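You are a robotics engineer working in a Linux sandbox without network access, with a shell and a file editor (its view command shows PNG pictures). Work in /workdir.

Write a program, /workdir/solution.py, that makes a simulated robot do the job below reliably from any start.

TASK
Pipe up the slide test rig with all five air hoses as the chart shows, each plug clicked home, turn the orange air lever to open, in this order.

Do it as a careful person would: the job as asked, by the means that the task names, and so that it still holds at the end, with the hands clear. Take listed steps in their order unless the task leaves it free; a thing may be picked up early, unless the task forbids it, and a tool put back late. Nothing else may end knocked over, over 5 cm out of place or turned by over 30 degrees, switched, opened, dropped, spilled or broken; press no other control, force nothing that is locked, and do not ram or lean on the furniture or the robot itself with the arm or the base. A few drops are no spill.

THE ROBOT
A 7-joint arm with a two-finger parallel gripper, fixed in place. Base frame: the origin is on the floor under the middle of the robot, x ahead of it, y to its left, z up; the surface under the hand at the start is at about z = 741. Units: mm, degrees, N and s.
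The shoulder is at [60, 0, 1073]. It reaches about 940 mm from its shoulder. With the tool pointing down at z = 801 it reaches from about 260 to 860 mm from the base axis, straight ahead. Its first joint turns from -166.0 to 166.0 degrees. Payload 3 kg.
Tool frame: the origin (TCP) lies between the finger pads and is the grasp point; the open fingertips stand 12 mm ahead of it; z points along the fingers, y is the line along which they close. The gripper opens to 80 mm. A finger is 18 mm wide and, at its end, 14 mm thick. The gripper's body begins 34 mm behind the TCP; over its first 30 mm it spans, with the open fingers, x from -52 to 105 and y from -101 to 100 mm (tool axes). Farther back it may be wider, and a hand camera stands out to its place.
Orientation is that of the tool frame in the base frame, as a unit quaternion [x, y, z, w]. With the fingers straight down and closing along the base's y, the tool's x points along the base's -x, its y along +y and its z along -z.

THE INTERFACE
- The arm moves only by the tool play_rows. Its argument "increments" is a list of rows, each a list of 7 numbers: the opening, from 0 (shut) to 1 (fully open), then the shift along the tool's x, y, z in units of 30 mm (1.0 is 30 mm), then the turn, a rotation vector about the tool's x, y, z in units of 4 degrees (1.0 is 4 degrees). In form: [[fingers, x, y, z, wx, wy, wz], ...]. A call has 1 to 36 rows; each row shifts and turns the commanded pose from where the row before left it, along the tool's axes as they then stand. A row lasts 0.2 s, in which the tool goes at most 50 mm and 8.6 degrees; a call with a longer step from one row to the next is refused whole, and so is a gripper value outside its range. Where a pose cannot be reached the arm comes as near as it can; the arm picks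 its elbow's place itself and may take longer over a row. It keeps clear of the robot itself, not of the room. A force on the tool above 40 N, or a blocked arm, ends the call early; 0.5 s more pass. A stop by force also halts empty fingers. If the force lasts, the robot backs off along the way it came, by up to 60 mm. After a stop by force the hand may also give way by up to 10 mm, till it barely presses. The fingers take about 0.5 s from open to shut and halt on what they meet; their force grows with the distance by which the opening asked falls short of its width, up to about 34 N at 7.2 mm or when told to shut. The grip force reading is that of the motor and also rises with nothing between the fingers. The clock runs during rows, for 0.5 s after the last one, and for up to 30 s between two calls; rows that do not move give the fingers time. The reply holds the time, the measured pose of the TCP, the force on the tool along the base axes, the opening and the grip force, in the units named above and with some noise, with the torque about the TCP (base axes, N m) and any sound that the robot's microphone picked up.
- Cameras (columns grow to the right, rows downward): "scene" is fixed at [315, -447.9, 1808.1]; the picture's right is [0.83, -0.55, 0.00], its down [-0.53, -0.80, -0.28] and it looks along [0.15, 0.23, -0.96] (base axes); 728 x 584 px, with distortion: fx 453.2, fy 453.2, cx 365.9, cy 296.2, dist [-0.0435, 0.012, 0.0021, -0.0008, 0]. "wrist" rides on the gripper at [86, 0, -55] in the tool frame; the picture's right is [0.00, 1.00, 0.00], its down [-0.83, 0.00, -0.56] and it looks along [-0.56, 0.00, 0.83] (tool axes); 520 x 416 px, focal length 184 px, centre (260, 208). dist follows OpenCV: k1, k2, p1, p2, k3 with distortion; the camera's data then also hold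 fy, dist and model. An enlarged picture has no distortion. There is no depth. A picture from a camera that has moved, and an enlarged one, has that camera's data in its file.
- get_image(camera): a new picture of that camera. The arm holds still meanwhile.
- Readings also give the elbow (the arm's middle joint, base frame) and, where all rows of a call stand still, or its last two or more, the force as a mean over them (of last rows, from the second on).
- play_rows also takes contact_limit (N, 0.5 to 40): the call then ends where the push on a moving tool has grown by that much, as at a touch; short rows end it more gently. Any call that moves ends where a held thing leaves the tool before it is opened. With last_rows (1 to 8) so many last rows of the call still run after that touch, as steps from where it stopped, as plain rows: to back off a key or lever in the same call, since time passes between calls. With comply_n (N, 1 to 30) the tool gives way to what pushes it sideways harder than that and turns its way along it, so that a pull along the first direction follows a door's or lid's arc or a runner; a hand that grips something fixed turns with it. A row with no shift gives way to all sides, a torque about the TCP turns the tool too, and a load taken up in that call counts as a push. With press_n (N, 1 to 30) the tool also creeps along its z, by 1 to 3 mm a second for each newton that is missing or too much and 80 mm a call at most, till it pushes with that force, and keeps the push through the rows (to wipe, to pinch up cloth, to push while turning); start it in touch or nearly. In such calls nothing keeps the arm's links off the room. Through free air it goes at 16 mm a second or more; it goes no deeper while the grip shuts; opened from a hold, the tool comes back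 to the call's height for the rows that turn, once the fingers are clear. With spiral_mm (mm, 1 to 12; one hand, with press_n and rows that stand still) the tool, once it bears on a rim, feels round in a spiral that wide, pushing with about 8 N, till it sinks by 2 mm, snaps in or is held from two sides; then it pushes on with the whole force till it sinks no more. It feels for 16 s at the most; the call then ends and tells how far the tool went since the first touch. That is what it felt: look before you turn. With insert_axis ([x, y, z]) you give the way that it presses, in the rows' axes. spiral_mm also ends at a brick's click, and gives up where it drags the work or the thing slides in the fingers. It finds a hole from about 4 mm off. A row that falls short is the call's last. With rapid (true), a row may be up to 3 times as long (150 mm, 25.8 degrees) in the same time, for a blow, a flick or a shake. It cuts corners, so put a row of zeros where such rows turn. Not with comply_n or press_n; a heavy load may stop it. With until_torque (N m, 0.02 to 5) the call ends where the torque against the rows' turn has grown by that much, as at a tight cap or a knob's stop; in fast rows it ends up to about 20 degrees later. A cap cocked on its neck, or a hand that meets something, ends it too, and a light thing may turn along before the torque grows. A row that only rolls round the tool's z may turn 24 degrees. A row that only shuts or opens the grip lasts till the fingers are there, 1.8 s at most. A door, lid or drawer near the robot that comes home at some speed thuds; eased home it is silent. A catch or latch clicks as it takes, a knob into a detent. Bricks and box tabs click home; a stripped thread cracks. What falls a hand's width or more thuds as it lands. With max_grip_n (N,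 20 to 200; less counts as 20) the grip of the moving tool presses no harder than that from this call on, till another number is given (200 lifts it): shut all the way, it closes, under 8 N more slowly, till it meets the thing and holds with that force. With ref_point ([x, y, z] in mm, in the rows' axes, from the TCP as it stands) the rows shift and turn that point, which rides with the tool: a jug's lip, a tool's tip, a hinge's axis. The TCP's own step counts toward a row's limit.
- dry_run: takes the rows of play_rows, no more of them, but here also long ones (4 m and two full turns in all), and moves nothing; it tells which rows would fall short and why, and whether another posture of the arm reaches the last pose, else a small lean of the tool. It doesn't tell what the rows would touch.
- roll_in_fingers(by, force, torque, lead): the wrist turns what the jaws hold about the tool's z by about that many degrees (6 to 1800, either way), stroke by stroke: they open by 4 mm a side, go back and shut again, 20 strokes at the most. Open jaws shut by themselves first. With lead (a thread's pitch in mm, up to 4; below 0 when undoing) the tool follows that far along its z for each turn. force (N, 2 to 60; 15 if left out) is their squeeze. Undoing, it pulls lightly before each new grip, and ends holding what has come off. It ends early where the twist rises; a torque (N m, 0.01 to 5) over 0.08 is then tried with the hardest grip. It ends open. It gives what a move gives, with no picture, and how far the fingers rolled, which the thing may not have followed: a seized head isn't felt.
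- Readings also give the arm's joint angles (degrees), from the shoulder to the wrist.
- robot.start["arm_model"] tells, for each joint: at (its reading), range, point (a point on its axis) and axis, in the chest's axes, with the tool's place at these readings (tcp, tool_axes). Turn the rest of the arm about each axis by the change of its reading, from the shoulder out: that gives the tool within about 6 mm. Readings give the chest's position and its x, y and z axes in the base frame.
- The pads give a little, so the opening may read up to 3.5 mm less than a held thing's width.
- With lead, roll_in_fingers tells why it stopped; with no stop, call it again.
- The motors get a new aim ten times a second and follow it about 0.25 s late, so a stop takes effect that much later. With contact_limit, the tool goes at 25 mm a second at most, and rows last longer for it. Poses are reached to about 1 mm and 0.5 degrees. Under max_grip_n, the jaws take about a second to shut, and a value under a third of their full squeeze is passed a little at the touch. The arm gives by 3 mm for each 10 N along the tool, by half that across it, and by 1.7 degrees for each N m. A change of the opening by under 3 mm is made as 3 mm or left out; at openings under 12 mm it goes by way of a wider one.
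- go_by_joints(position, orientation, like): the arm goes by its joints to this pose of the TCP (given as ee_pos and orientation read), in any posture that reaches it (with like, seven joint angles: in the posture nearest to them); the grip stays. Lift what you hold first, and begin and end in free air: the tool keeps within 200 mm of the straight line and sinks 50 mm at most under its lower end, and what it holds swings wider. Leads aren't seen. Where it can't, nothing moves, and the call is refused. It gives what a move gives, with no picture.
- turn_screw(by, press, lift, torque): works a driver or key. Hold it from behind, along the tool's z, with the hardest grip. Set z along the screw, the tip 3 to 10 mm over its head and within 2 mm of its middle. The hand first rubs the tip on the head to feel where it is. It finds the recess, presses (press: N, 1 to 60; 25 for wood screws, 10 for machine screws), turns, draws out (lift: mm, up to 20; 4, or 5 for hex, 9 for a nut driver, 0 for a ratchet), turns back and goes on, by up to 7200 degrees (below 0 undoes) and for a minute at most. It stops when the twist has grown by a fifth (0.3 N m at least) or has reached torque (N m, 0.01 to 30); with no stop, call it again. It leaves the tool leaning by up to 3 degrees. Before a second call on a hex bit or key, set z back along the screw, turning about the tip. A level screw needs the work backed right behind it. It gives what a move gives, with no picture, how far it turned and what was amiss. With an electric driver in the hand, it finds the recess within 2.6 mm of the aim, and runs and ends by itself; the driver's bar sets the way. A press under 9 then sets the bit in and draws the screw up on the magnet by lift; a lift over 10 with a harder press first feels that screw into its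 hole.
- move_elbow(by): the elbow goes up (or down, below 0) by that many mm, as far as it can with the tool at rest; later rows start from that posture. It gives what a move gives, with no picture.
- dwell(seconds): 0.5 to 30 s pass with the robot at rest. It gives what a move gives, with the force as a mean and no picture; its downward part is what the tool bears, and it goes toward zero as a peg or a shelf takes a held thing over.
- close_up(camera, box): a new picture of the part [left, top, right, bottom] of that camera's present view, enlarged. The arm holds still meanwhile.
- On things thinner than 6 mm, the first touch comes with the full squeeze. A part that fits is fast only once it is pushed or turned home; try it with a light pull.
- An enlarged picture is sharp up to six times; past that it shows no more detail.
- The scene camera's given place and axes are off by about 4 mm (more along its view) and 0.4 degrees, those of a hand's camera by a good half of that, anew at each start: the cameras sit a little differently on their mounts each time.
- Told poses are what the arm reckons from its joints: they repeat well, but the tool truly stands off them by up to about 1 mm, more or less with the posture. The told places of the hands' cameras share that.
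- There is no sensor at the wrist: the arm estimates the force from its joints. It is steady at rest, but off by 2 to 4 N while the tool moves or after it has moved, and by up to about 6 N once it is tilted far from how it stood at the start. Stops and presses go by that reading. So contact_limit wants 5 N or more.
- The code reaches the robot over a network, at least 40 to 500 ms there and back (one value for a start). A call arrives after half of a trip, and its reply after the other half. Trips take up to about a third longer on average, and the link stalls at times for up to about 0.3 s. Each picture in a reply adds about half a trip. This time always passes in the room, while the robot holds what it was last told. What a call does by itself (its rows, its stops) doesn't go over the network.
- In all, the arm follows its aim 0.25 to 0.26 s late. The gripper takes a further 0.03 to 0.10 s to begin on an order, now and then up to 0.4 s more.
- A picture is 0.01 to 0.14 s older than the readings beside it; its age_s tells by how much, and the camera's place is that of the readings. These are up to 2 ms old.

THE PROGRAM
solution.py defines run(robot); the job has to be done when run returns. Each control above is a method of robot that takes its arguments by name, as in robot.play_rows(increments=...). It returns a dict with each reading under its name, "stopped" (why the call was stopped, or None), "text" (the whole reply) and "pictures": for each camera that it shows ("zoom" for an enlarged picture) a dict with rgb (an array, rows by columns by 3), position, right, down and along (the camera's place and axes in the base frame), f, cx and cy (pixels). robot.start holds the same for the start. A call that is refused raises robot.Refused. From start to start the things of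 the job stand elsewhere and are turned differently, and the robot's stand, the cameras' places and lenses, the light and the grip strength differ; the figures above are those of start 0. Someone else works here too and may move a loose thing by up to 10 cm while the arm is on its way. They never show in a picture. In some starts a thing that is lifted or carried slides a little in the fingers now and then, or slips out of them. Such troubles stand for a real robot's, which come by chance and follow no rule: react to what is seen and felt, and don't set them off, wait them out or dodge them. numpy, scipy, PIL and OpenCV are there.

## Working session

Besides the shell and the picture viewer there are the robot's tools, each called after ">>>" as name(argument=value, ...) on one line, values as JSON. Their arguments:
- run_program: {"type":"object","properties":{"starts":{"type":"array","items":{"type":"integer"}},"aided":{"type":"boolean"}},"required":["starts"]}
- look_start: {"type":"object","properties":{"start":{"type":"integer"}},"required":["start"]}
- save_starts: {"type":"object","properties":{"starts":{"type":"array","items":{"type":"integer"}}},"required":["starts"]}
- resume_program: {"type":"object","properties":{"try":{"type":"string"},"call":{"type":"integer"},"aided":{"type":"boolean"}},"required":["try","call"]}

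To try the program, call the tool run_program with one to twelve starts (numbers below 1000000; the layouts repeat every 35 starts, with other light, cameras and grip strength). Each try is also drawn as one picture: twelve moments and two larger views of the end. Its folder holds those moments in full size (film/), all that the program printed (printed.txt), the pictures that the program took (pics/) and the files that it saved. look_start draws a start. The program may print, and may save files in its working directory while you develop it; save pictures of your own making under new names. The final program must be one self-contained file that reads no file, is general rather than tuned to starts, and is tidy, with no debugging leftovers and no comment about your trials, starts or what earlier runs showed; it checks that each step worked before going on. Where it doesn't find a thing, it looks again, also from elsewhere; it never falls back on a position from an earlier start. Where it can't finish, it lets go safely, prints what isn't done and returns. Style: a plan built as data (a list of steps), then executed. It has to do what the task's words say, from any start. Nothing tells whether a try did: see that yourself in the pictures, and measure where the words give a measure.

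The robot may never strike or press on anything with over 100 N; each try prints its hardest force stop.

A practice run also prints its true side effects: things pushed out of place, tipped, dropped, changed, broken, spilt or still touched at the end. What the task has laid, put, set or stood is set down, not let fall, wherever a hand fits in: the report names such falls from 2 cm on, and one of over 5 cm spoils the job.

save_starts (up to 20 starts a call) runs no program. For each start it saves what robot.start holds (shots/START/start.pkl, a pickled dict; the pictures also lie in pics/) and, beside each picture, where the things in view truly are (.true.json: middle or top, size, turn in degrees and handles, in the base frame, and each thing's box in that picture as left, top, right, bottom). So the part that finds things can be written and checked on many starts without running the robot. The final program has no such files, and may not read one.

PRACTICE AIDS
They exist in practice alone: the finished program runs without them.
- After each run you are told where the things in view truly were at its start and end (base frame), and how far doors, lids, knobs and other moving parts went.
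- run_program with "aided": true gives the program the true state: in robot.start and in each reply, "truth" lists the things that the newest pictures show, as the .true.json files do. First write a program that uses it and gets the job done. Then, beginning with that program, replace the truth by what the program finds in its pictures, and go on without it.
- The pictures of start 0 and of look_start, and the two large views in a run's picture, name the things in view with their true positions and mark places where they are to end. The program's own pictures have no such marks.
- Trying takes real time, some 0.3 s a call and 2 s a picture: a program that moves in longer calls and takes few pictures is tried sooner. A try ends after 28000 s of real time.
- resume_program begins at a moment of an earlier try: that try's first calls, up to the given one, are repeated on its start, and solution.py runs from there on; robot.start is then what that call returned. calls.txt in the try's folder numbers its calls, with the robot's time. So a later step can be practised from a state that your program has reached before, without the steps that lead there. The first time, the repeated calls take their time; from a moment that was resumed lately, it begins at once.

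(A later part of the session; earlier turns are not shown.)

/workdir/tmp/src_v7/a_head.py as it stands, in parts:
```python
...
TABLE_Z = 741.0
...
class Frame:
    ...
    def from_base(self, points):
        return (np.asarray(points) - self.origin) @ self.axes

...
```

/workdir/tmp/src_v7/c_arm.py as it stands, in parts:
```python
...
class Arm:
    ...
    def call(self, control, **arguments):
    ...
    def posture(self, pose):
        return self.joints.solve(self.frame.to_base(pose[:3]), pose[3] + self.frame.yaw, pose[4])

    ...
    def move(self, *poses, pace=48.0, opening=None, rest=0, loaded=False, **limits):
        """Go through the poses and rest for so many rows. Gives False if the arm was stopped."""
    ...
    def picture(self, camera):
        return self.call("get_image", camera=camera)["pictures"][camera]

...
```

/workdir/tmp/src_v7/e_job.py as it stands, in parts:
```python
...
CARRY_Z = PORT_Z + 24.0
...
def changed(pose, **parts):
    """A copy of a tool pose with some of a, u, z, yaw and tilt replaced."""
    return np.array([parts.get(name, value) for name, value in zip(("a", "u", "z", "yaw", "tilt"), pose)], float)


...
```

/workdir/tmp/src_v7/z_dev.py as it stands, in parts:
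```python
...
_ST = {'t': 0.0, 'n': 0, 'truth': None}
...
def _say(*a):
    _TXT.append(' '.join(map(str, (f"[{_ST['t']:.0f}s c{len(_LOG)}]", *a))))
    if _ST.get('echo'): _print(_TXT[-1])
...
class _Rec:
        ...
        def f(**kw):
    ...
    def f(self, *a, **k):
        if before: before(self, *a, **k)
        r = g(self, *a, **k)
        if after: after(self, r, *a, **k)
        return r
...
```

View /workdir/tmp/m1.png

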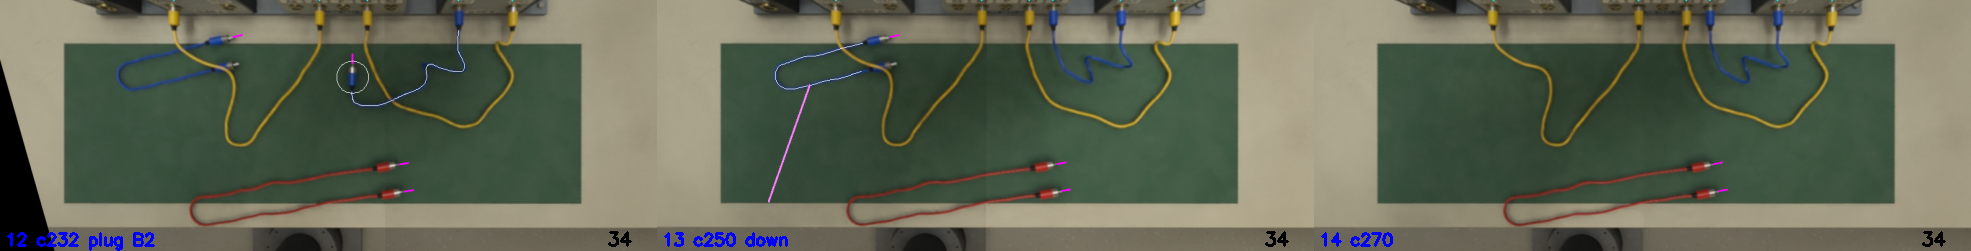

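View /workdir/tmp/m.png

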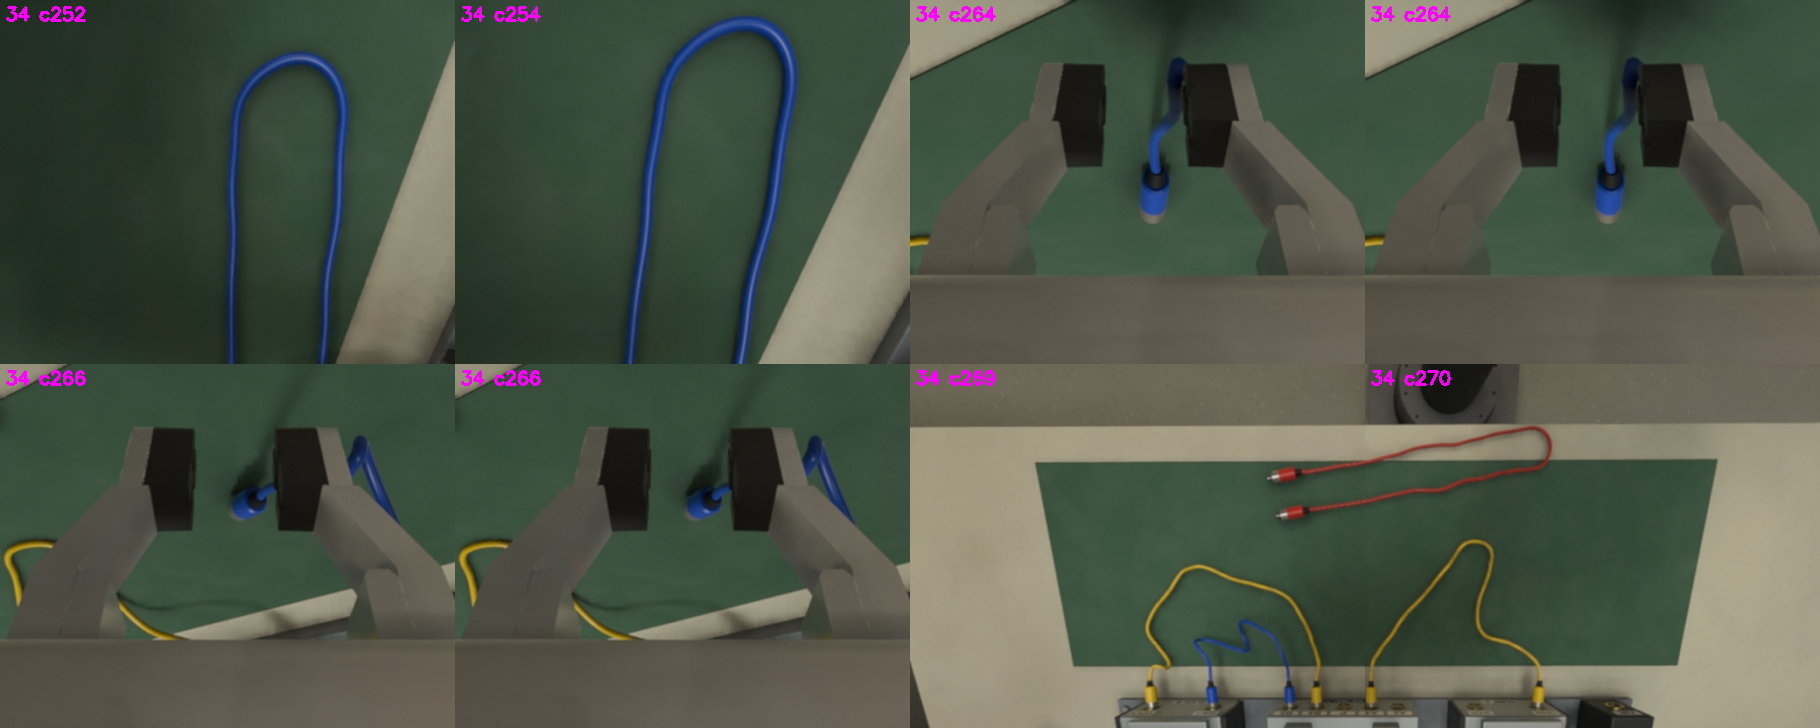

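```bash
cd /workdir && cat tmp/res.py; ls tmp/*.py | tr '\n' ' '; sed -n 255,263p runs/034_start34/calls.txt | cut -c1-200; cat tmp/sed.py
```

```text
# usage: res.py snippet.py run... ; builds a dev solution that resumes with the frames of those runs
exec(open('/workdir/tmp/rl.py').read())
known=[]
for run_ in sys.argv[2:]:
    start,log=load(run_); T=text(run_)
    m=re.search(r'frame \[(.*?)\] (\S+) mount \[(.*?)\]',T)
    w=start['pictures']['wrist']
    known.append(dict(frame=[*map(float,m[1].split()),float(m[2])],mount=[*map(float,m[3].split())],arm_model=start['arm_model'],chest=start['chest position'],wrist={k:w[k] for k in('f','cx','cy')},
        at={round(r['time'],1):(kw['increments'][-1][0]*80) for n,kw,r in log if n=='play_rows'},places=[r['ee_pos'] for n,kw,r in log if n=='play_rows']))
src=build()+open('/workdir/src/z_dev.py').read()+f'''
_KNOWN={known!r}
def _run(robot):
    s=dict(robot.start); k=min(_KNOWN,key=lambda k:length(np.array(k['places'])-s['ee_pos']).min())
    s.update({{'arm_model':k['arm_model'],'chest position':k['chest'],'pictures':{{'wrist':{{**k['wrist'],'rgb':np.zeros((416,520,3))}}}}}}); robot.start=s
    f=Fitter(robot); x,y,z,yaw=k['frame']; f.arm.frame=Frame(x,y,yaw,z); f.arm.mount=np.array(k['mount']); f.arm.aim=f.arm.pose
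    f.arm.opening=list(k['at'].values())[length(np.array(k['places'])-s['ee_pos']).argmin()] if s['grip_width']<14 else s['grip_width']
    _ST['echo']=True
    snippet(f)
'''+open(sys.argv[1]).read()
open('/workdir/solution.py','w').write(src)
tmp/a.py tmp/adv.py tmp/collect.py tmp/d1.py tmp/dec.py tmp/dev.py tmp/e.py tmp/e1.py tmp/geo.py tmp/hang.py tmp/hk.py tmp/hk2.py tmp/hk3.py tmp/hk4.py tmp/hk5.py tmp/kin.py tmp/lay.py tmp/lay2.py tmp/lib0.py tmp/lib1.py tmp/mont.py tmp/pc.py tmp/res.py tmp/rl.py tmp/sed.py tmp/sheet.py tmp/sn1.py tmp/sv.py tmp/t1.py tmp/t2.py tmp/t3.py tmp/t4.py tmp/t5.py tmp/t6.py tmp/tr.py tmp/wind.py 255 427.8 s dry_run
256 430.0 s play_rows
257 432.6 s play_rows
258 433.7 s play_rows
259 435.0 s play_rows
260 439.3 s play_rows
261 441.6 s play_rows
262 442.9 s play_rows
263 444.2 s play_rows
def sub(f,a,b):
    f='/workdir/src/'+f; s=open(f).read(); assert s.count(a)==1,(f,a,s.count(a)); open(f,'w').write(s.replace(a,b))
def between(f,a,b,new):
    f='/workdir/src/'+f; s=open(f).read(); i=s.index(a); j=s.index(b,i) if b else len(s); open(f,'w').write(s[:i]+new+s[j:])
H,V,A,P,J,Z='a_head.py','b_vision.py','c_arm.py','d_plan.py','e_job.py','z_dev.py'
```

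```bash
cd /workdir && cat > tmp/sn2.py <<'EOF'
def snippet(f):
    arm=f.arm
    start=arm.pose; lifted=changed(start,z=CARRY_Z); goal=np.array([-300.8,379.3,CARRY_Z,-31,0])
    turned=changed(lifted+30/200*(goal-lifted),yaw=goal[3])
    arm.move(lifted,pace=30); arm.move(turned,pace=30)
    for s in np.linspace(0,1,12)[1:]:
        arm.move(turned+s*(goal-turned),pace=5)
        arm.picture('wrist')
        pl=[arm.frame.from_base(x['centre']).round() for x in _ST['truth'] if x['name']=='blue hose plug']
        _say(arm.pose,'F',arm.force,'w',arm.width,[p for p in pl if p[1]>100])
EOF
python3 tmp/res.py tmp/sn2.py 034_start34
```

```text
(no output)
```

>>> resume_program(try="034_start34", call=259, aided=true)

```text
start 34: the program ran to its end; ended at 462 s after 24 calls; force stops 0; side effects: ah blue1 hose is still touched; picture: runs/035_start34/film.png
truly, at the start (base frame, mm): red air hose middle [402.0, 185.0, 744.0]; red hose plug middle [534.0, 65.0, 748.0], turned -125.0 degrees; red hose plug middle [559.0, 101.0, 748.0], turned -125.0 degrees; yellow air hose middle [452.0, 324.0, 744.0]; yellow hose plug middle [559.0, 236.0, 748.0], turned -120.0 degrees; yellow hose plug middle [581.0, 274.0, 748.0], turned -120.0 degrees; blue air hose middle [415.0, 467.0, 745.0]; blue hose plug middle [490.0, 395.0, 748.0], turned -122.0 degrees; blue hose plug middle [513.0, 433.0, 747.0], turned -123.0 degrees; yellow air hose middle [687.0, 112.0, 744.0]; yellow hose plug middle [632.0, 200.0, 748.0], turned 69.0 degrees; yellow hose plug middle [648.0, 241.0, 748.0], turned 69.0 degrees; blue air hose middle [790.0, 106.0, 744.0]; blue hose plug middle [690.0, 131.0, 749.0], turned 64.0 degrees; blue hose plug middle [709.0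, 170.0, 748.0], turned 64.0 degrees; orange air lever middle [483.0, 558.0, 836.0], turned to 0.0 degrees (shut 0.0, open 90.0)
truly, at the end (base frame, mm): red air hose middle [402.0, 185.0, 744.0]; red hose plug middle [534.0, 65.0, 748.0], turned -125.0 degrees; red hose plug middle [559.0, 101.0, 748.0], turned -125.0 degrees; yellow air hose middle [496.0, 335.0, 757.0]; yellow hose plug middle [652.0, 334.0, 782.0], turned -45.0 degrees; yellow hose plug middle [500.0, 486.0, 782.0], turned -45.0 degrees; blue air hose middle [261.0, 418.0, 765.0]; blue hose plug middle [314.0, 405.0, 752.0], turned -50.0 degrees; blue hose plug middle [371.0, 512.0, 749.0], turned -55.0 degrees; yellow air hose middle [718.0, 124.0, 755.0]; yellow hose plug middle [853.0, 132.0, 781.0], turned -44.0 degrees; yellow hose plug middle [701.0, 284.0, 782.0], turned -45.0 degrees; blue air hose middle [723.0, 168.0, 772.0]; blue hose plug middle [726.0, 259.0, 783.0], turned -44.0 degrees; blue hose plug middle [796.0, 188.0, 783.0], turned -44.0 degrees; orange air lever middle [483.0, 558.0, 836.0], turned to 0.0 degrees (shut 0.0, open 90.0)
truly, parts that move: orange air lever turns from 0 (shut) to 90 (open) degrees: 0 at the start, 0 to 0 on the way, 0 at the end
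[440s c4] [-155.4  327.7  805.2  -30.7   -0. ] F [ 1.2 -1.1 -0.3] w 2.6 [array([-88., 237., 753.]), array([-32., 225., 747.])]
[442s c6] [-169.6  332.8  806.3  -30.7   -0.7] F [ 0.1 -1.1 -0.1] w 2.6 [array([-95., 248., 753.]), array([-32., 225., 747.])]
[444s c8] [-185.   338.5  805.9  -31.2   -0. ] F [ 0.6 -1.6  0.1] w 2.6 [array([-105.,  258.,  753.]), array([-32., 225., 747.])]
[446s c10] [-199.4  342.5  806.   -30.7    0.1] F [-0.4 -0.7 -0.6] w 2.6 [array([-114.,  267.,  754.]), array([-32., 235., 748.])]
[448s c12] [-213.5  348.3  806.1  -30.7   -0.2] F [ 2.  -0.3  0. ] w 2.6 [array([-125.,  276.,  754.]), array([-30., 283., 747.])]
[451s c14] [-228.5  353.2  806.5  -31.3   -0. ] F [ 0.4 -0.8 -0.9] w 2.6 [array([-137.,  284.,  754.]), array([-30., 399., 748.])]
[453s c16] [-242.8  359.5  805.3  -31.3   -0. ] F [ 1.6 -1.4  0. ] w 2.6 [array([-151.,  292.,  753.]), array([-30., 398., 747.])]
[455s c18] [-256.1  363.6  806.8  -30.9   -0.1] F [ 5.1  1.  -1.6] w 2.9 [array([-162.,  301.,  753.]), array([-31., 397., 748.])]
[457s c19]     play_rows None ['heard: thud'] F [0.4, 0.3, -1.4]
[457s c20] [-273.2  369.3  806.   -30.6   -0.5] F [ 0.5 -0.1 -1.4] w 2.6 [array([-177.,  312.,  752.]), array([-60., 358., 750.])]
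[459s c22] [-285.8  374.2  805.8  -31.1   -0.1] F [ 0.5 -0.2 -0.3] w 2.6 [array([-188.,  318.,  753.]), array([-70., 358., 750.])]
[462s c24] [-301.   379.9  806.1  -31.2   -0. ] F [ 0.5 -0.8  0.3] w 2.6 [array([-202.,  325.,  753.]), array([-86., 360., 750.])]
[462s c24] END real 30 cpu 1
 [462s c24] [-301.   379.9  806.1  -31.2   -0. ] F [ 0.5 -0.8  0.3] w 2.6 [array([-202.,  325.,  753.]), array([-86., 360., 750.])] | surveys 0 tugs 0 setbacks -1 pops 0 lay 0 hang 0 stray 0
```

```bash
cd /workdir && cat > tmp/sn2.py <<'EOF'
def snippet(f):
    arm=f.arm
    def tell(w):
        arm.picture('scene')
        pl=[arm.frame.from_base(x['centre']).round() for x in _ST['truth'] if x['name']=='blue hose plug']
        _say(w,arm.pose,'j',np.array(arm.reading['joint angles']).round(),[p for p in pl if p[1]>-50 or p[2]>800])
    tell('start')
    for tilt in (0,30,45,60,0,-30,-45,-60,0):
        pose=np.array([-190+100*np.sin(np.radians(tilt)),0,TABLE_Z+130,0,tilt])
        _say(arm.posture(pose))
        arm.move(pose,pace=30,rest=2)
        tell(tilt)
EOF
python3 tmp/res.py tmp/sn2.py 034_start34
```

```text
(no output)
```

>>> resume_program(try="034_start34", call=271, aided=true)

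```text
start 34: the program ran to its end; ended at 479 s after 19 calls; force stops 0; side effects: ah blue1 hose b is still touched; ah blue1 hose is still touched; picture: runs/036_start34/film.png
truly, at the start (base frame, mm): red air hose middle [402.0, 185.0, 744.0]; red hose plug middle [534.0, 65.0, 748.0], turned -125.0 degrees; red hose plug middle [559.0, 101.0, 748.0], turned -125.0 degrees; yellow air hose middle [452.0, 324.0, 744.0]; yellow hose plug middle [559.0, 236.0, 748.0], turned -120.0 degrees; yellow hose plug middle [581.0, 274.0, 748.0], turned -120.0 degrees; blue air hose middle [415.0, 467.0, 745.0]; blue hose plug middle [490.0, 395.0, 748.0], turned -122.0 degrees; blue hose plug middle [513.0, 433.0, 747.0], turned -123.0 degrees; yellow air hose middle [687.0, 112.0, 744.0]; yellow hose plug middle [632.0, 200.0, 748.0], turned 69.0 degrees; yellow hose plug middle [648.0, 241.0, 748.0], turned 69.0 degrees; blue air hose middle [790.0, 106.0, 744.0]; blue hose plug middle [690.0, 131.0, 749.0], turned 64.0 degrees; blue hose plug middle [709.0, 170.0, 748.0], turned 64.0 degrees; orange air lever middle [483.0, 558.0, 836.0], turned to 0.0 degrees (shut 0.0, open 90.0)
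truly, at the end (base frame, mm): red air hose middle [402.0, 185.0, 744.0]; red hose plug middle [534.0, 65.0, 748.0], turned -125.0 degrees; red hose plug middle [559.0, 101.0, 748.0], turned -125.0 degrees; yellow air hose middle [496.0, 335.0, 757.0]; yellow hose plug middle [652.0, 334.0, 782.0], turned -45.0 degrees; yellow hose plug middle [500.0, 486.0, 782.0], turned -45.0 degrees; blue air hose middle [524.0, 235.0, 897.0]; blue hose plug middle [522.0, 270.0, 757.0], turned 3.0 degrees; yellow air hose middle [718.0, 124.0, 755.0]; yellow hose plug middle [853.0, 132.0, 781.0], turned -44.0 degrees; yellow hose plug middle [701.0, 284.0, 782.0], turned -45.0 degrees; blue air hose middle [723.0, 168.0, 772.0]; blue hose plug middle [726.0, 259.0, 783.0], turned -44.0 degrees; blue hose plug middle [796.0, 188.0, 783.0], turned -44.0 degrees; orange air lever middle [483.0, 558.0, 836.0], turned to 0.0 degrees (shut 0.0, open 90.0)
truly, parts that move: orange air lever turns from 0 (shut) to 90 (open) degrees: 0 at the start, 0 to 0 on the way, 0 at the end
[0s c1] start [ -90.8   30.3 1106.2   -0.1  -21.9] j [ 54.  28. -34.  77.   6.  99. -24.] [array([-56., 125., 933.]), array([ -88.,  106., 1200.])]
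[0s c1] [ 20.5  15.    0.  132.5   0.   32.5 -24.5]
[458s c3] 0 [-190.6    0.1  871.3    0.    -0.4] j [ 52.  18. -31. 132.  16.  34. -36.] []
[458s c3] None
[460s c5] 30 [-139.5    0.2  871.2    0.3   30.2] j [ 28.  20.   0. 130.  81.   8. -96.] []
[460s c5] None
[462s c7] 45 [-119.2    0.6  870.6   -0.1   45. ] j [  25.   22.    0.  124.  124.   16. -139.] []
[462s c7] None
[465s c9] 60 [-103.5    0.1  870.8   -0.8   60.2] j [  25.   23.   -4.  127.  141.   34. -157.] []
[465s c9] [ 20.5  15.    0.  132.5   0.   32.5 -24.5]
[468s c11] 0 [-189.9   -1.1  871.4    0.    -0.2] j [ 52.  18. -30. 132.  15.  34. -35.] []
[468s c11] [ 18.   20.6   0.  120.2   0.   66.  -27. ]
[471s c13] -30 [-240.1   -0.1  871.2    0.2  -29.9] j [ 54.  25. -34. 120.   2.  66. -26.] []
[471s c13] [ 16.9  25.6   0.  113.1   0.   80.9 -28.1]
[473s c15] -45 [-260.1    0.4  871.4    0.2  -44.8] j [ 55.  32. -34. 113.  -1.  81. -26.] [array([-225.,   73.,  949.])]
[473s c15] [ 15.9  32.4   0.  105.4   0.   94.6 -29.1]
[475s c17] -60 [-277.    -0.4  870.3   -0.3  -60.2] j [ 54.  41. -33. 104.  -4.  96. -27.] [array([-224.,   69.,  929.])]
[475s c17] [ 20.5  15.    0.  132.5   0.   32.5 -24.5]
[479s c19] 0 [-189.6    0.3  870.8    0.2   -0.2] j [ 50.  17. -29. 132.  15.  34. -35.] []
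[479s c19] END real 33 cpu 1
 [479s c19] 0 [-189.6    0.3  870.8    0.2   -0.2] j [ 50.  17. -29. 132.  15.  34. -35.] [] | surveys 0 tugs 0 setbacks -1 pops 0 lay 0 hang 0 stray 0
```

```bash
cd /workdir && ls runs/036_start34/pics | head -30 | tr '\n' ' '; python3 - <<'EOF'
import cv2,glob,numpy as np
fs=sorted(glob.glob('/workdir/runs/036_start34/pics/*scene.png'))
ims=[cv2.resize(cv2.imread(f)[100:420,180:540],None,fx=1.3,fy=1.3,interpolation=cv2.INTER_CUBIC) for f in fs[-10:]]
ims=[ims[i] for i in (0,1,2,4,5,6,8,9)]
cv2.imwrite('/workdir/tmp/m.png',np.vstack([np.hstack(ims[:4]),np.hstack(ims[4:])]))
EOF
```

```text
314_scene.json 314_scene.png 316_scene.json 316_scene.png 318_scene.json 318_scene.png 320_scene.json 320_scene.png 322_scene.json 322_scene.png 324_scene.json 324_scene.png 326_scene.json 326_scene.png 328_scene.json 328_scene.png 330_scene.json 330_scene.png 332_scene.json 332_scene.png 
```

View /workdir/tmp/m.png

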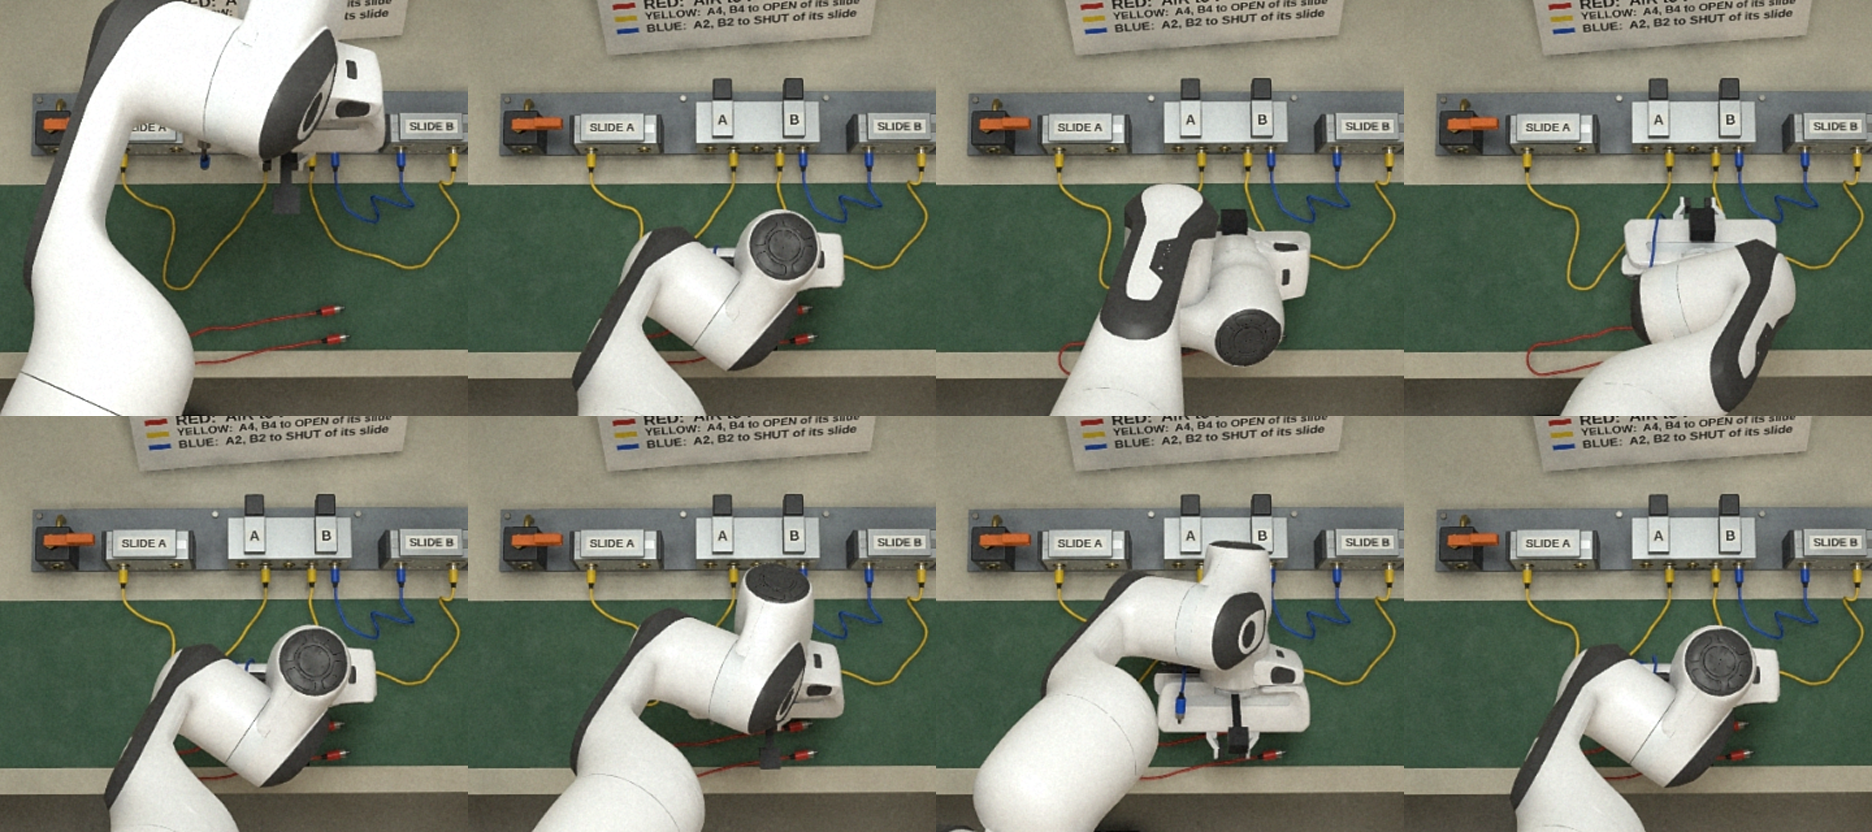

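```bash
cd /workdir && cat > tmp/sn2.py <<'EOF'
def snippet(f):
    arm=f.arm
    def tell(w):
        arm.picture('scene'); t=list(_ST['truth']); arm.picture('wrist'); t+=_ST['truth']
        pl={tuple(arm.frame.from_base(x['centre']).round().tolist()) for x in t if x['name']=='blue hose plug'}
        _say(w,arm.pose,'j',np.array(arm.reading['joint angles']).round(),'elbow',arm.reading['elbow'],[p for p in pl if abs(p[0]+13)>3])
    pose=np.array([-190,0,TABLE_Z+140,0,-10])
    arm.move(pose); tell('start')
    for side in (1,-1):
        for k in range(3):
            arm.call('play_rows',increments=[[0.25,0,0,0,2*side,0,0]]*3+[[0.25]+[0]*6]*3)
            tell(side*24*(k+1))
        arm.call('play_rows',increments=[[0.25,0,0,0,-2*side,0,0]]*9)
        tell('back')
EOF
python3 tmp/res.py tmp/sn2.py 034_start34
```

```text
(no output)
```

>>> resume_program(try="034_start34", call=271, aided=true)

```text
start 34: the program ran to its end; ended at 484 s after 27 calls; force stops 0; side effects: none; picture: runs/037_start34/film.png
truly, at the start (base frame, mm): red air hose middle [402.0, 185.0, 744.0]; red hose plug middle [534.0, 65.0, 748.0], turned -125.0 degrees; red hose plug middle [559.0, 101.0, 748.0], turned -125.0 degrees; yellow air hose middle [452.0, 324.0, 744.0]; yellow hose plug middle [559.0, 236.0, 748.0], turned -120.0 degrees; yellow hose plug middle [581.0, 274.0, 748.0], turned -120.0 degrees; blue air hose middle [415.0, 467.0, 745.0]; blue hose plug middle [490.0, 395.0, 748.0], turned -122.0 degrees; blue hose plug middle [513.0, 433.0, 747.0], turned -123.0 degrees; yellow air hose middle [687.0, 112.0, 744.0]; yellow hose plug middle [632.0, 200.0, 748.0], turned 69.0 degrees; yellow hose plug middle [648.0, 241.0, 748.0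], turned 69.0 degrees; blue air hose middle [790.0, 106.0, 744.0]; blue hose plug middle [690.0, 131.0, 749.0], turned 64.0 degrees; blue hose plug middle [709.0, 170.0, 748.0], turned 64.0 degrees; orange air lever middle [483.0, 558.0, 836.0], turned to 0.0 degrees (shut 0.0, open 90.0)
truly, at the end (base frame, mm): red air hose middle [402.0, 185.0, 744.0]; red hose plug middle [534.0, 65.0, 748.0], turned -125.0 degrees; red hose plug middle [559.0, 101.0, 748.0], turned -125.0 degrees; yellow air hose middle [496.0, 335.0, 756.0]; yellow hose plug middle [652.0, 334.0, 782.0], turned -45.0 degrees; yellow hose plug middle [500.0, 486.0, 782.0], turned -45.0 degrees; blue air hose middle [498.0, 254.0, 748.0]; blue hose plug middle [513.0, 262.0, 749.0], turned 32.0 degrees; blue hose plug middle [434.0, 321.0, 749.0], turned -46.0 degrees; yellow air hose middle [718.0, 124.0, 755.0]; yellow hose plug middle [853.0, 132.0, 781.0], turned -44.0 degrees; yellow hose plug middle [701.0, 284.0, 782.0], turned -45.0 degrees; blue air hose middle [723.0, 168.0, 772.0]; blue hose plug middle [726.0, 259.0, 783.0], turned -44.0 degrees; blue hose plug middle [796.0, 188.0, 783.0], turned -44.0 degrees; orange air lever middle [483.0, 558.0, 836.0], turned to 0.0 degrees (shut 0.0, open 90.0)
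truly, parts that move: orange air lever turns from 0 (shut) to 90 (open) degrees: 0 at the start, 0 to 0 on the way, 0 at the end
[456s c3] start [-190.     0.9  880.9    0.1  -10.2] j [ 54.  20. -33. 125.  10.  48. -30.] elbow [198.0, 114.9, 1345.8] [(-152.0, 86.0, 755.0)]
[459s c6] 24 [-190.2    0.4  881.2    0.2   -9.9] j [ 73.  22. -47. 132. -17.  36.  -6.] elbow [167.0, 145.1, 1345.0] [(-155.0, 83.0, 752.0), (-156.0, 84.0, 752.0)]
[462s c9] 48 [-189.9    0.3  881.4   -0.   -10.1] j [ 91.  34. -61. 134. -37.  34.  18.] elbow [127.0, 210.1, 1313.8] [(-162.0, 83.0, 750.0)]
[466s c12] 72 [-189.9    1.   881.2   -0.    -9.8] j [104.  54. -66. 133. -45.  36.  35.] elbow [69.1, 284.0, 1233.9] [(-162.0, 83.0, 750.0)]
[469s c15] back [-189.8    0.6  881.3    0.1  -10. ] j [ 54.  20. -33. 125.   9.  48. -30.] elbow [197.8, 114.2, 1346.0] [(-162.0, 83.0, 750.0), (-177.0, 180.0, 750.0)]
[472s c18] -24 [-190.     0.5  881.1    0.1   -9.9] j [ 40.  25. -26. 115.  29.  67. -46.] elbow [237.0, 100.9, 1328.0] [(-177.0, 180.0, 750.0), (-162.0, 83.0, 750.0)]
[476s c21] -48 [-190.     0.5  881.7    0.2   -9.9] j [ 28.  34. -22. 104.  42.  89. -54.] elbow [285.9, 86.9, 1291.9] [(-177.0, 180.0, 750.0), (-162.0, 83.0, 750.0)]
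[479s c24] -72 [-190.1    0.1  881.4   -0.    -9.8] j [ 17.  45. -16.  94.  52. 109. -55.] elbow [333.0, 59.0, 1241.9] [(-177.0, 180.0, 750.0), (-162.0, 83.0, 750.0)]
[482s c27] back [-190.     0.1  881.4    0.2  -10. ] j [ 54.  20. -33. 125.  10.  48. -30.] elbow [198.0, 115.0, 1346.0] [(-177.0, 180.0, 750.0), (-162.0, 83.0, 750.0)]
[482s c27] END real 28 cpu 1
 [482s c27] back [-190.     0.1  881.4    0.2  -10. ] j [ 54.  20. -33. 125.  10.  48. -30.] elbow [198.0, 115.0, 1346.0] [(-177.0, 180.0, 750.0), (-16 | surveys 0 tugs 0 setbacks -1 pops 0 lay 0 hang 0 stray 0
```

```bash
cd /workdir && cat tmp/brief.sh; tmp/brief.sh 034_start30 170 | head -120
```

```text
#!/bin/bash
# compact view of a run's log
grep -v "sight\|push True\|swing\|frame\|hose not whole\|hose length" /workdir/runs/$1/log.txt | sed -E 's/ j \[.*//; s/ +/ /g; s/\[ /[/g; s/(A2|A4|B2|B4|P|AIR|SHUT [AB]|OPEN [AB])\(-1[1234]\),?//g; s/\.[0-9]?([] ])/\1/g; s/stopped in row//; s/the force on the tool//' | cut -c1-${2:-150}
[20s c17] survey 0 b:(-114 -170 112),(-57 250 -90),(-74 -153 112),(-102 252 -90) y:(-181 164 -107),(-141 150 -107),(-89 4 109),(-48 19 110) r:(-266 -157 -81),(-310 -162 -
[20s c17] TUG yellow [array([-48.1, 18.9, 109])]
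[27s c21] strand [1 -1] h -0
[32s c24] play_rows  8:  changed by as much as was aske [] F [-2.2, 1.2, 0]
[34s c26] took cost 1 lag 0 [-52 -47 756 10 14 ] open 37 dz 1 w 2.1
[34s c26] set down [-194 -97 760 -51 0 ]
[43s c33] !! A hose hangs on a finger; laying it off.
[43s c33] shed 1 [-194 -97 828 -52 -0]
[57s c45] survey 1 b:(-56 250 -90),(-114 -170 112),(-73 -153 110),(-101 251 -90) y:(-141 149 -108),(-88 4 107),(-129 -89 25),(-181 163 -107) r:(-265 -157 -82),(-309 -162 
[57s c45] TUG yellow [array([-128.8, -88.6, 24])]
[63s c49] strand [0 0] h 4
[68s c52] play_rows  10:  changed by as much as was ask [] F [-1.5, -0.1, -0]
[70s c54] took cost 0 lag 0 [-174 -100 754 -10 0 ] open 17 dz 0 w 2.7
[70s c54] set down [-208 -71 760 -48 0 ]
[81s c65] survey 2 b:(-114 -170 112),(-57 250 -90),(-73 -153 111),(-102 252 -90) y:(-163 -86 -0),(-141 149 -107),(-86 6 106),(-182 163 -107) r:(-265 -157 -81),(-309 -162 
[81s c65] TUG yellow [array([-163.4, -85.6, -0])]
[89s c69] strand [1 1 ] h 10
[95s c74] took cost 0 lag 0 [-218 -59 759 -55 0 ] open 17 dz -2 w 2.1
[95s c74] set down [-242 -21 760 -79 0 ]
[107s c85] survey 3 b:(-56 250 -90),(-114 -170 113),(-73 -153 111),(-102 252 -90) y:(-182 163 -107),(-141 149 -108),(-81 7 89),(-198 -64 -22) r:(-265 -157 -81),(-309 -162
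[107s c85] PLUG yellow B4 [-81 7 89] cost 3 [-81 4 757 37 12 ] lag 0 wind 89
[116s c91] took cost 3 lag 0 [-82 5 757 39 12 ] open 52 dz -0 w 11.4
[129s c103] survey 4 b:(-57 250 -92),(-114 -170 113),(-74 -154 113),(-102 251 -91) y:(-141 149 -108),(-196 -54 -10),(-181 163 -105) r:(-266 -157 -81),(-310 -162 -82)
[129s c103] TUG yellow [array([-195.8, -53.7, -9])]
[136s c107] strand [0 -0] h -2
[140s c110] play_rows  9:  changed by as much as was aske [] F [0.4, 1.0, -1]
[143s c112] took cost 2 lag 0 [-267 -21 754 6 0 ] open 67 dz 1 w 3.6
[143s c112] set down [-193 109 760 -62 0 ]
[158s c124] survey 5 b:(-114 -170 111),(-74 -153 111),(-56 250 -90),(-102 252 -91) y:(-159 31 -26),(-141 150 -108),(-181 163 -107) r:(-265 -156 -82),(-309 -162 -82)
[158s c124] PLUG yellow OPEN B [-140 316 70] cost 0 [-142 309 756 70 9 ] lag 0 wind 71
[163s c126] !! connect yellow B4 OPEN B: the yellow plug is not where it was expected
[166s c129] survey 6 b:(-56 250 -90),(-114 -170 113),(-74 -153 112),(-102 252 -91) y:(-159 31 -28),(-181 163 -108),(-141 150 -107) r:(-265 -157 -82),(-309 -162 -82)
[166s c129] PLUG yellow OPEN B [-141 311 68 ] cost 0 [-143 305 756 68 9 ] lag 0 wind 68
[171s c131] !! connect yellow B4 OPEN B: the yellow plug is not where it was expected
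[174s c134] survey 7 b:(-56 250 -91),(-114 -170 112),(-73 -153 112),(-102 252 -90) y:(-159 31 -26),(-141 149 -107),(-181 163 -107) r:(-265 -157 -81),(-309 -162 -82)
[174s c134] PLUG yellow OPEN B [-147 313 80 ] cost 0 [-148 306 756 80 9 ] lag 0 wind 80
[179s c136] !! connect yellow B4 OPEN B: the yellow plug is not where it was expected
[182s c139] survey 8 b:(-56 250 -92),(-114 -170 111),(-73 -153 111),(-102 252 -90) y:(-159 30 -27),(-181 163 -107),(-141 149 -106) r:(-265 -157 -82),(-309 -162 -83)
[182s c139] TUG yellow [array([-147.4, 312.5, 81 ])]
[189s c143] strand [-0 -0] h -0
[194s c146] play_rows  10:  changed by as much as was ask [] F [-1.9, 0.7, -0]
[196s c148] took cost 0 lag 0 [-141 3 754 -49 0 ] open 17 dz 0 w 2.4
[196s c148] set down [-133 -41 760 -73 0 ]
[208s c159] survey 9 b:(-57 250 -90),(-114 -170 113),(-73 -153 111),(-102 252 -91) y:(-141 150 -106),(-182 164 -108),(-134 14 -10) r:(-265 -157 -81),(-309 -162 -82)
[208s c159] PLUG yellow OPEN B [-151 287 84 ] cost 0 [-152 280 756 84 9 ] lag 0 wind 84
[213s c161] !! connect yellow B4 OPEN B: the yellow plug is not where it was expected
[216s c164] survey 10 b:(-56 250 -90),(-114 -170 113),(-73 -153 112),(-102 251 -92) y:(-141 149 -108),(-134 14 -10),(-181 163 -107) r:(-265 -157 -80),(-309 -162 -83)
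[216s c164] PLUG yellow OPEN B [-200 116 119] cost 0 [-196 110 757 119 12 ] lag 0 wind 120
[222s c166] !! connect yellow B4 OPEN B: the yellow plug is not where it was expected
[226s c169] survey 11 b:(-113 -170 112),(-56 250 -91),(-73 -153 111),(-101 252 -91) y:(-181 163 -108),(-141 149 -108),(-134 14 -10) r:(-265 -157 -81),(-309 -163 -82)
[226s c169] PLUG yellow OPEN B [-209 114 136] cost 0 [-204 109 757 136 12 ] lag 0 wind 136
[231s c171] !! connect yellow B4 OPEN B: the yellow plug is not where it was expected
[234s c174] survey 12 b:(-56 250 -91),(-114 -170 112),(-73 -153 112),(-102 252 -90) y:(-141 149 -106),(-181 163 -108),(-134 14 -10) r:(-265 -157 -81),(-309 -162 -83)
[234s c174] PLUG yellow OPEN B [-207 112 135 ] cost 0 [-202 107 757 135 12 ] lag 0 wind 135
[238s c176] !! connect yellow B4 OPEN B: the yellow plug is not where it was expected
[241s c179] survey 13 b:(-56 250 -90),(-114 -170 112),(-73 -153 112),(-102 252 -93) y:(-141 149 -108),(-181 163 -108),(-134 14 -9) r:(-265 -157 -81),(-309 -162 -83)
[241s c179] PLUG yellow OPEN B [-152 288 86 ] cost 0 [-152 281 757 86 12 ] lag 0 wind 86
[247s c181] !! connect yellow B4 OPEN B: the yellow plug is not where it was expected
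[250s c184] survey 14 b:(-56 250 -90),(-114 -170 111),(-73 -153 112),(-101 252 -91) y:(-141 149 -106),(-181 163 -107),(-134 14 -9) r:(-265 -157 -81),(-309 -162 -82)
[250s c184] TUG yellow [array([-209.4, 114.6, 136])]
[256s c188] strand [-0 -1] h 4
[261s c191] play_rows  10:  changed by as much as was ask [] F [-0.2, 0.7, 0]
[263s c193] took cost 0 lag 0 [-179 82 754 -56 0 ] open 17 dz 1 w 3.0
[263s c193] set down [-216 19 760 -95 0 ]
[275s c204] survey 15 b:(-114 -170 112),(-57 250 -90),(-73 -153 110),(-102 252 -90) y:(-167 -6 23),(-141 150 -107),(-182 163 -107) r:(-265 -157 -80),(-309 -162 -83)
[275s c204] PLUG yellow OPEN B [-218 74 93] cost 0 [-218 67 757 93 12 ] lag 0 wind 93
[281s c206] !! connect yellow B4 OPEN B: the yellow plug is not where it was expected
[285s c209] survey 16 b:(-57 250 -91),(-114 -170 113),(-74 -153 112),(-102 252 -90) y:(-167 -8 27),(-141 149 -107),(-182 163 -107) r:(-265 -157 -80),(-309 -162 -82)
[285s c209] PLUG yellow OPEN B [-222 70 101] cost 0 [-220 63 757 101 12 ] lag 0 wind 102
[290s c211] !! connect yellow B4 OPEN B: the yellow plug is not where it was expected
[294s c214] survey 17 b:(-113 -170 111),(-73 -153 111),(-56 250 -90),(-102 252 -91) y:(-166 -5 17),(-141 150 -108),(-181 163 -109) r:(-265 -156 -82),(-309 -162 -83)
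[294s c214] PLUG yellow OPEN B [-217 78 92 ] cost 0 [-217 71 757 92 12 ] lag 0 wind 92
[299s c216] !! connect yellow B4 OPEN B: the yellow plug is not where it was expected
[302s c219] survey 18 b:(-57 250 -90),(-114 -170 112),(-73 -153 112),(-102 252 -91) y:(-166 -7 22),(-181 163 -107),(-141 149 -107) r:(-265 -157 -82),(-309 -162 -83)
[302s c219] TUG yellow [array([-217.4, 75.1, 91 ])]
[309s c223] strand [4 -0] h 30
[316s c228] took cost 0 lag 0 [-211 39 778 -85 0 ] open 17 dz -2 w 3.3
[316s c228] set down [-190 -107 760 -81 0 ]
[323s c235] !! A hose hangs on a finger; laying it off.
[323s c235] shed 1 [-190 -106 828 -81 0]
[336s c246] survey 19 b:(-57 250 -91),(-114 -170 113),(-74 -153 112),(-102 252 -91) y:(-112 -82 62),(-141 149 -105),(-182 163 -106) r:(-265 -157 -81),(-309 -162 -83)
[336s c246] PLUG yellow OPEN B [-112 -82 61] cost 6 [-113 -84 757 46 12 ] lag 0 wind 62
[346s c252] took cost 3 lag 0 [-114 -84 757 60 12 ] open 21 dz 2 w 11.7
[350s c254] LAY READY
[350s c254] set down [-101 -294 755 -0 0 ]
[361s c263] survey 20 b:(-57 250 -92),(-114 -170 112),(-73 -153 112),(-102 252 -90) y:(-106 -294 -5),(-141 150 -107),(-181 163 -108) r:(-265 -157 -81),(-309 -162 -82)
[361s c263] PLUG yellow OPEN B [-106 -294 -4] cost 8 [-106 -294 757 -46 12 ] lag 0 wind -5
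[373s c269] took cost 1 lag 0 [-110 -292 757 -43 12 ] open 33 dz -0 w 11.7
[387s c281] survey 21 b:(-57 250 -91),(-73 -153 111),(-102 252 -91) y:(-141 149 -108),(-181 163 -107) r:(-265 -157 -81),(-309 -162 -82)
[387s c281] PLUG yellow OPEN A [-141 149 -107] cost 0 [-138 156 756 -107 9 ] lag 0 wind -108
[399s c287] took cost 0 lag 0 [-139 155 756 -107 9 ] open 21 dz -0 w 11.4
[415s c299] survey 22 b:(-73 -153 111),(-103 253 -90),(-56 250 -91) y:(-181 163 -108) r:(-265 -157 -80),(-309 -162 -83)
[415s c299] PLUG yellow A4 [-180 162 -108] cost 0 [-178 169 756 -108 5 ] lag 0 wind -108
[425s c305] took cost 0 lag 0 [-179 168 756 -108 5 ] open 21 dz -0 w 11.4
[441s c317] survey 23 b:(-108 252 -65),(-73 -153 111) y: r:(-265 -157 -82),(-309 -162 -82)
[441s c317] TUG blue [array([-113.1, -174.8, 114 ])]
[448s c321] strand [0 -0] h -0
[453s c324] play_rows  10:  changed by as much as was ask [] F [0.3, -0.7, -1]
[455s c326] took cost 1 lag 0 [-69 -281 756 -21 14 ] open 37 dz 0 w 2.4
[455s c326] set down [-211 -332 760 -84 0 ]
[467s c335] survey 24 b:(-131 -244 45),(-88 -192 64),(-108 252 -65) y: r:(-265 -156 -80),(-309 -162 -83)
[467s c335] TUG blue [array([-130.9, -243.6, 44]), array([-87.5, -192 , 63])]
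[473s c339] strand [1 7] h 10
[480s c344] took cost 1 lag 0 [-211 -309 759 49 0 ] open 17 dz -2 w 2.7
[480s c344] set down [-296 -387 760 49 0 ]
[490s c353] survey 25 b:(-215 -324 38),(-146 -264 46),(-108 252 -64) y: r:(-265 -157 -81),(-309 -162 -83)
[490s c353] TUG blue [array([-215.2, -324.1, 38])]
[496s c357] strand [2 5] h 6
[501s c360] play_rows  10:  changed by as much as was ask [] F [-2.2, -0.5, -1]
[503s c362] took cost 0 lag 0 [-259 -355 754 30 0 ] open 17 dz 0 w 1.8
[503s c362] set down [-280 -252 760 -66 0 ]
[517s c373] survey 26 b:(-265 -305 -73),(-137 -265 -11),(-108 252 -65) y: r:(-266 -157 -82),(-309 -162 -82)
[517s c373] PLUG blue SHUT B [-136 -265 -10] cost 0 [-143 -264 757 -10 12 ] lag 0 wind -11
[527s c379] took cost 0 lag 0 [-142 -263 757 -9 12 ] open 21 dz 1 w 11.4
[541s c391] survey 27 b:(-248 -298 -139),(-108 251 -65) y: r:(-266 -157 -81),(-310 -162 -82)
[541s c391] PLUG blue B2 [-248 -297 -138] cost 0 [-243 -293 757 -138 12 ] lag 0 wind -139
[552s c397] took cost 0 lag 0 [-242 -292 757 -138 12 ] open 21 dz -0 w 11.7
[569s c409] survey 28 b:(-108 252 -65),(-56 249 -94) y: r:(-265 -156 -82),(-309 -162 -82)
[569s c409] TUG blue [array([-107.7, 252.4, -64]), array([-56.2, 248.7, -94])]
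[577s c413] strand [-1 0] h -0
```

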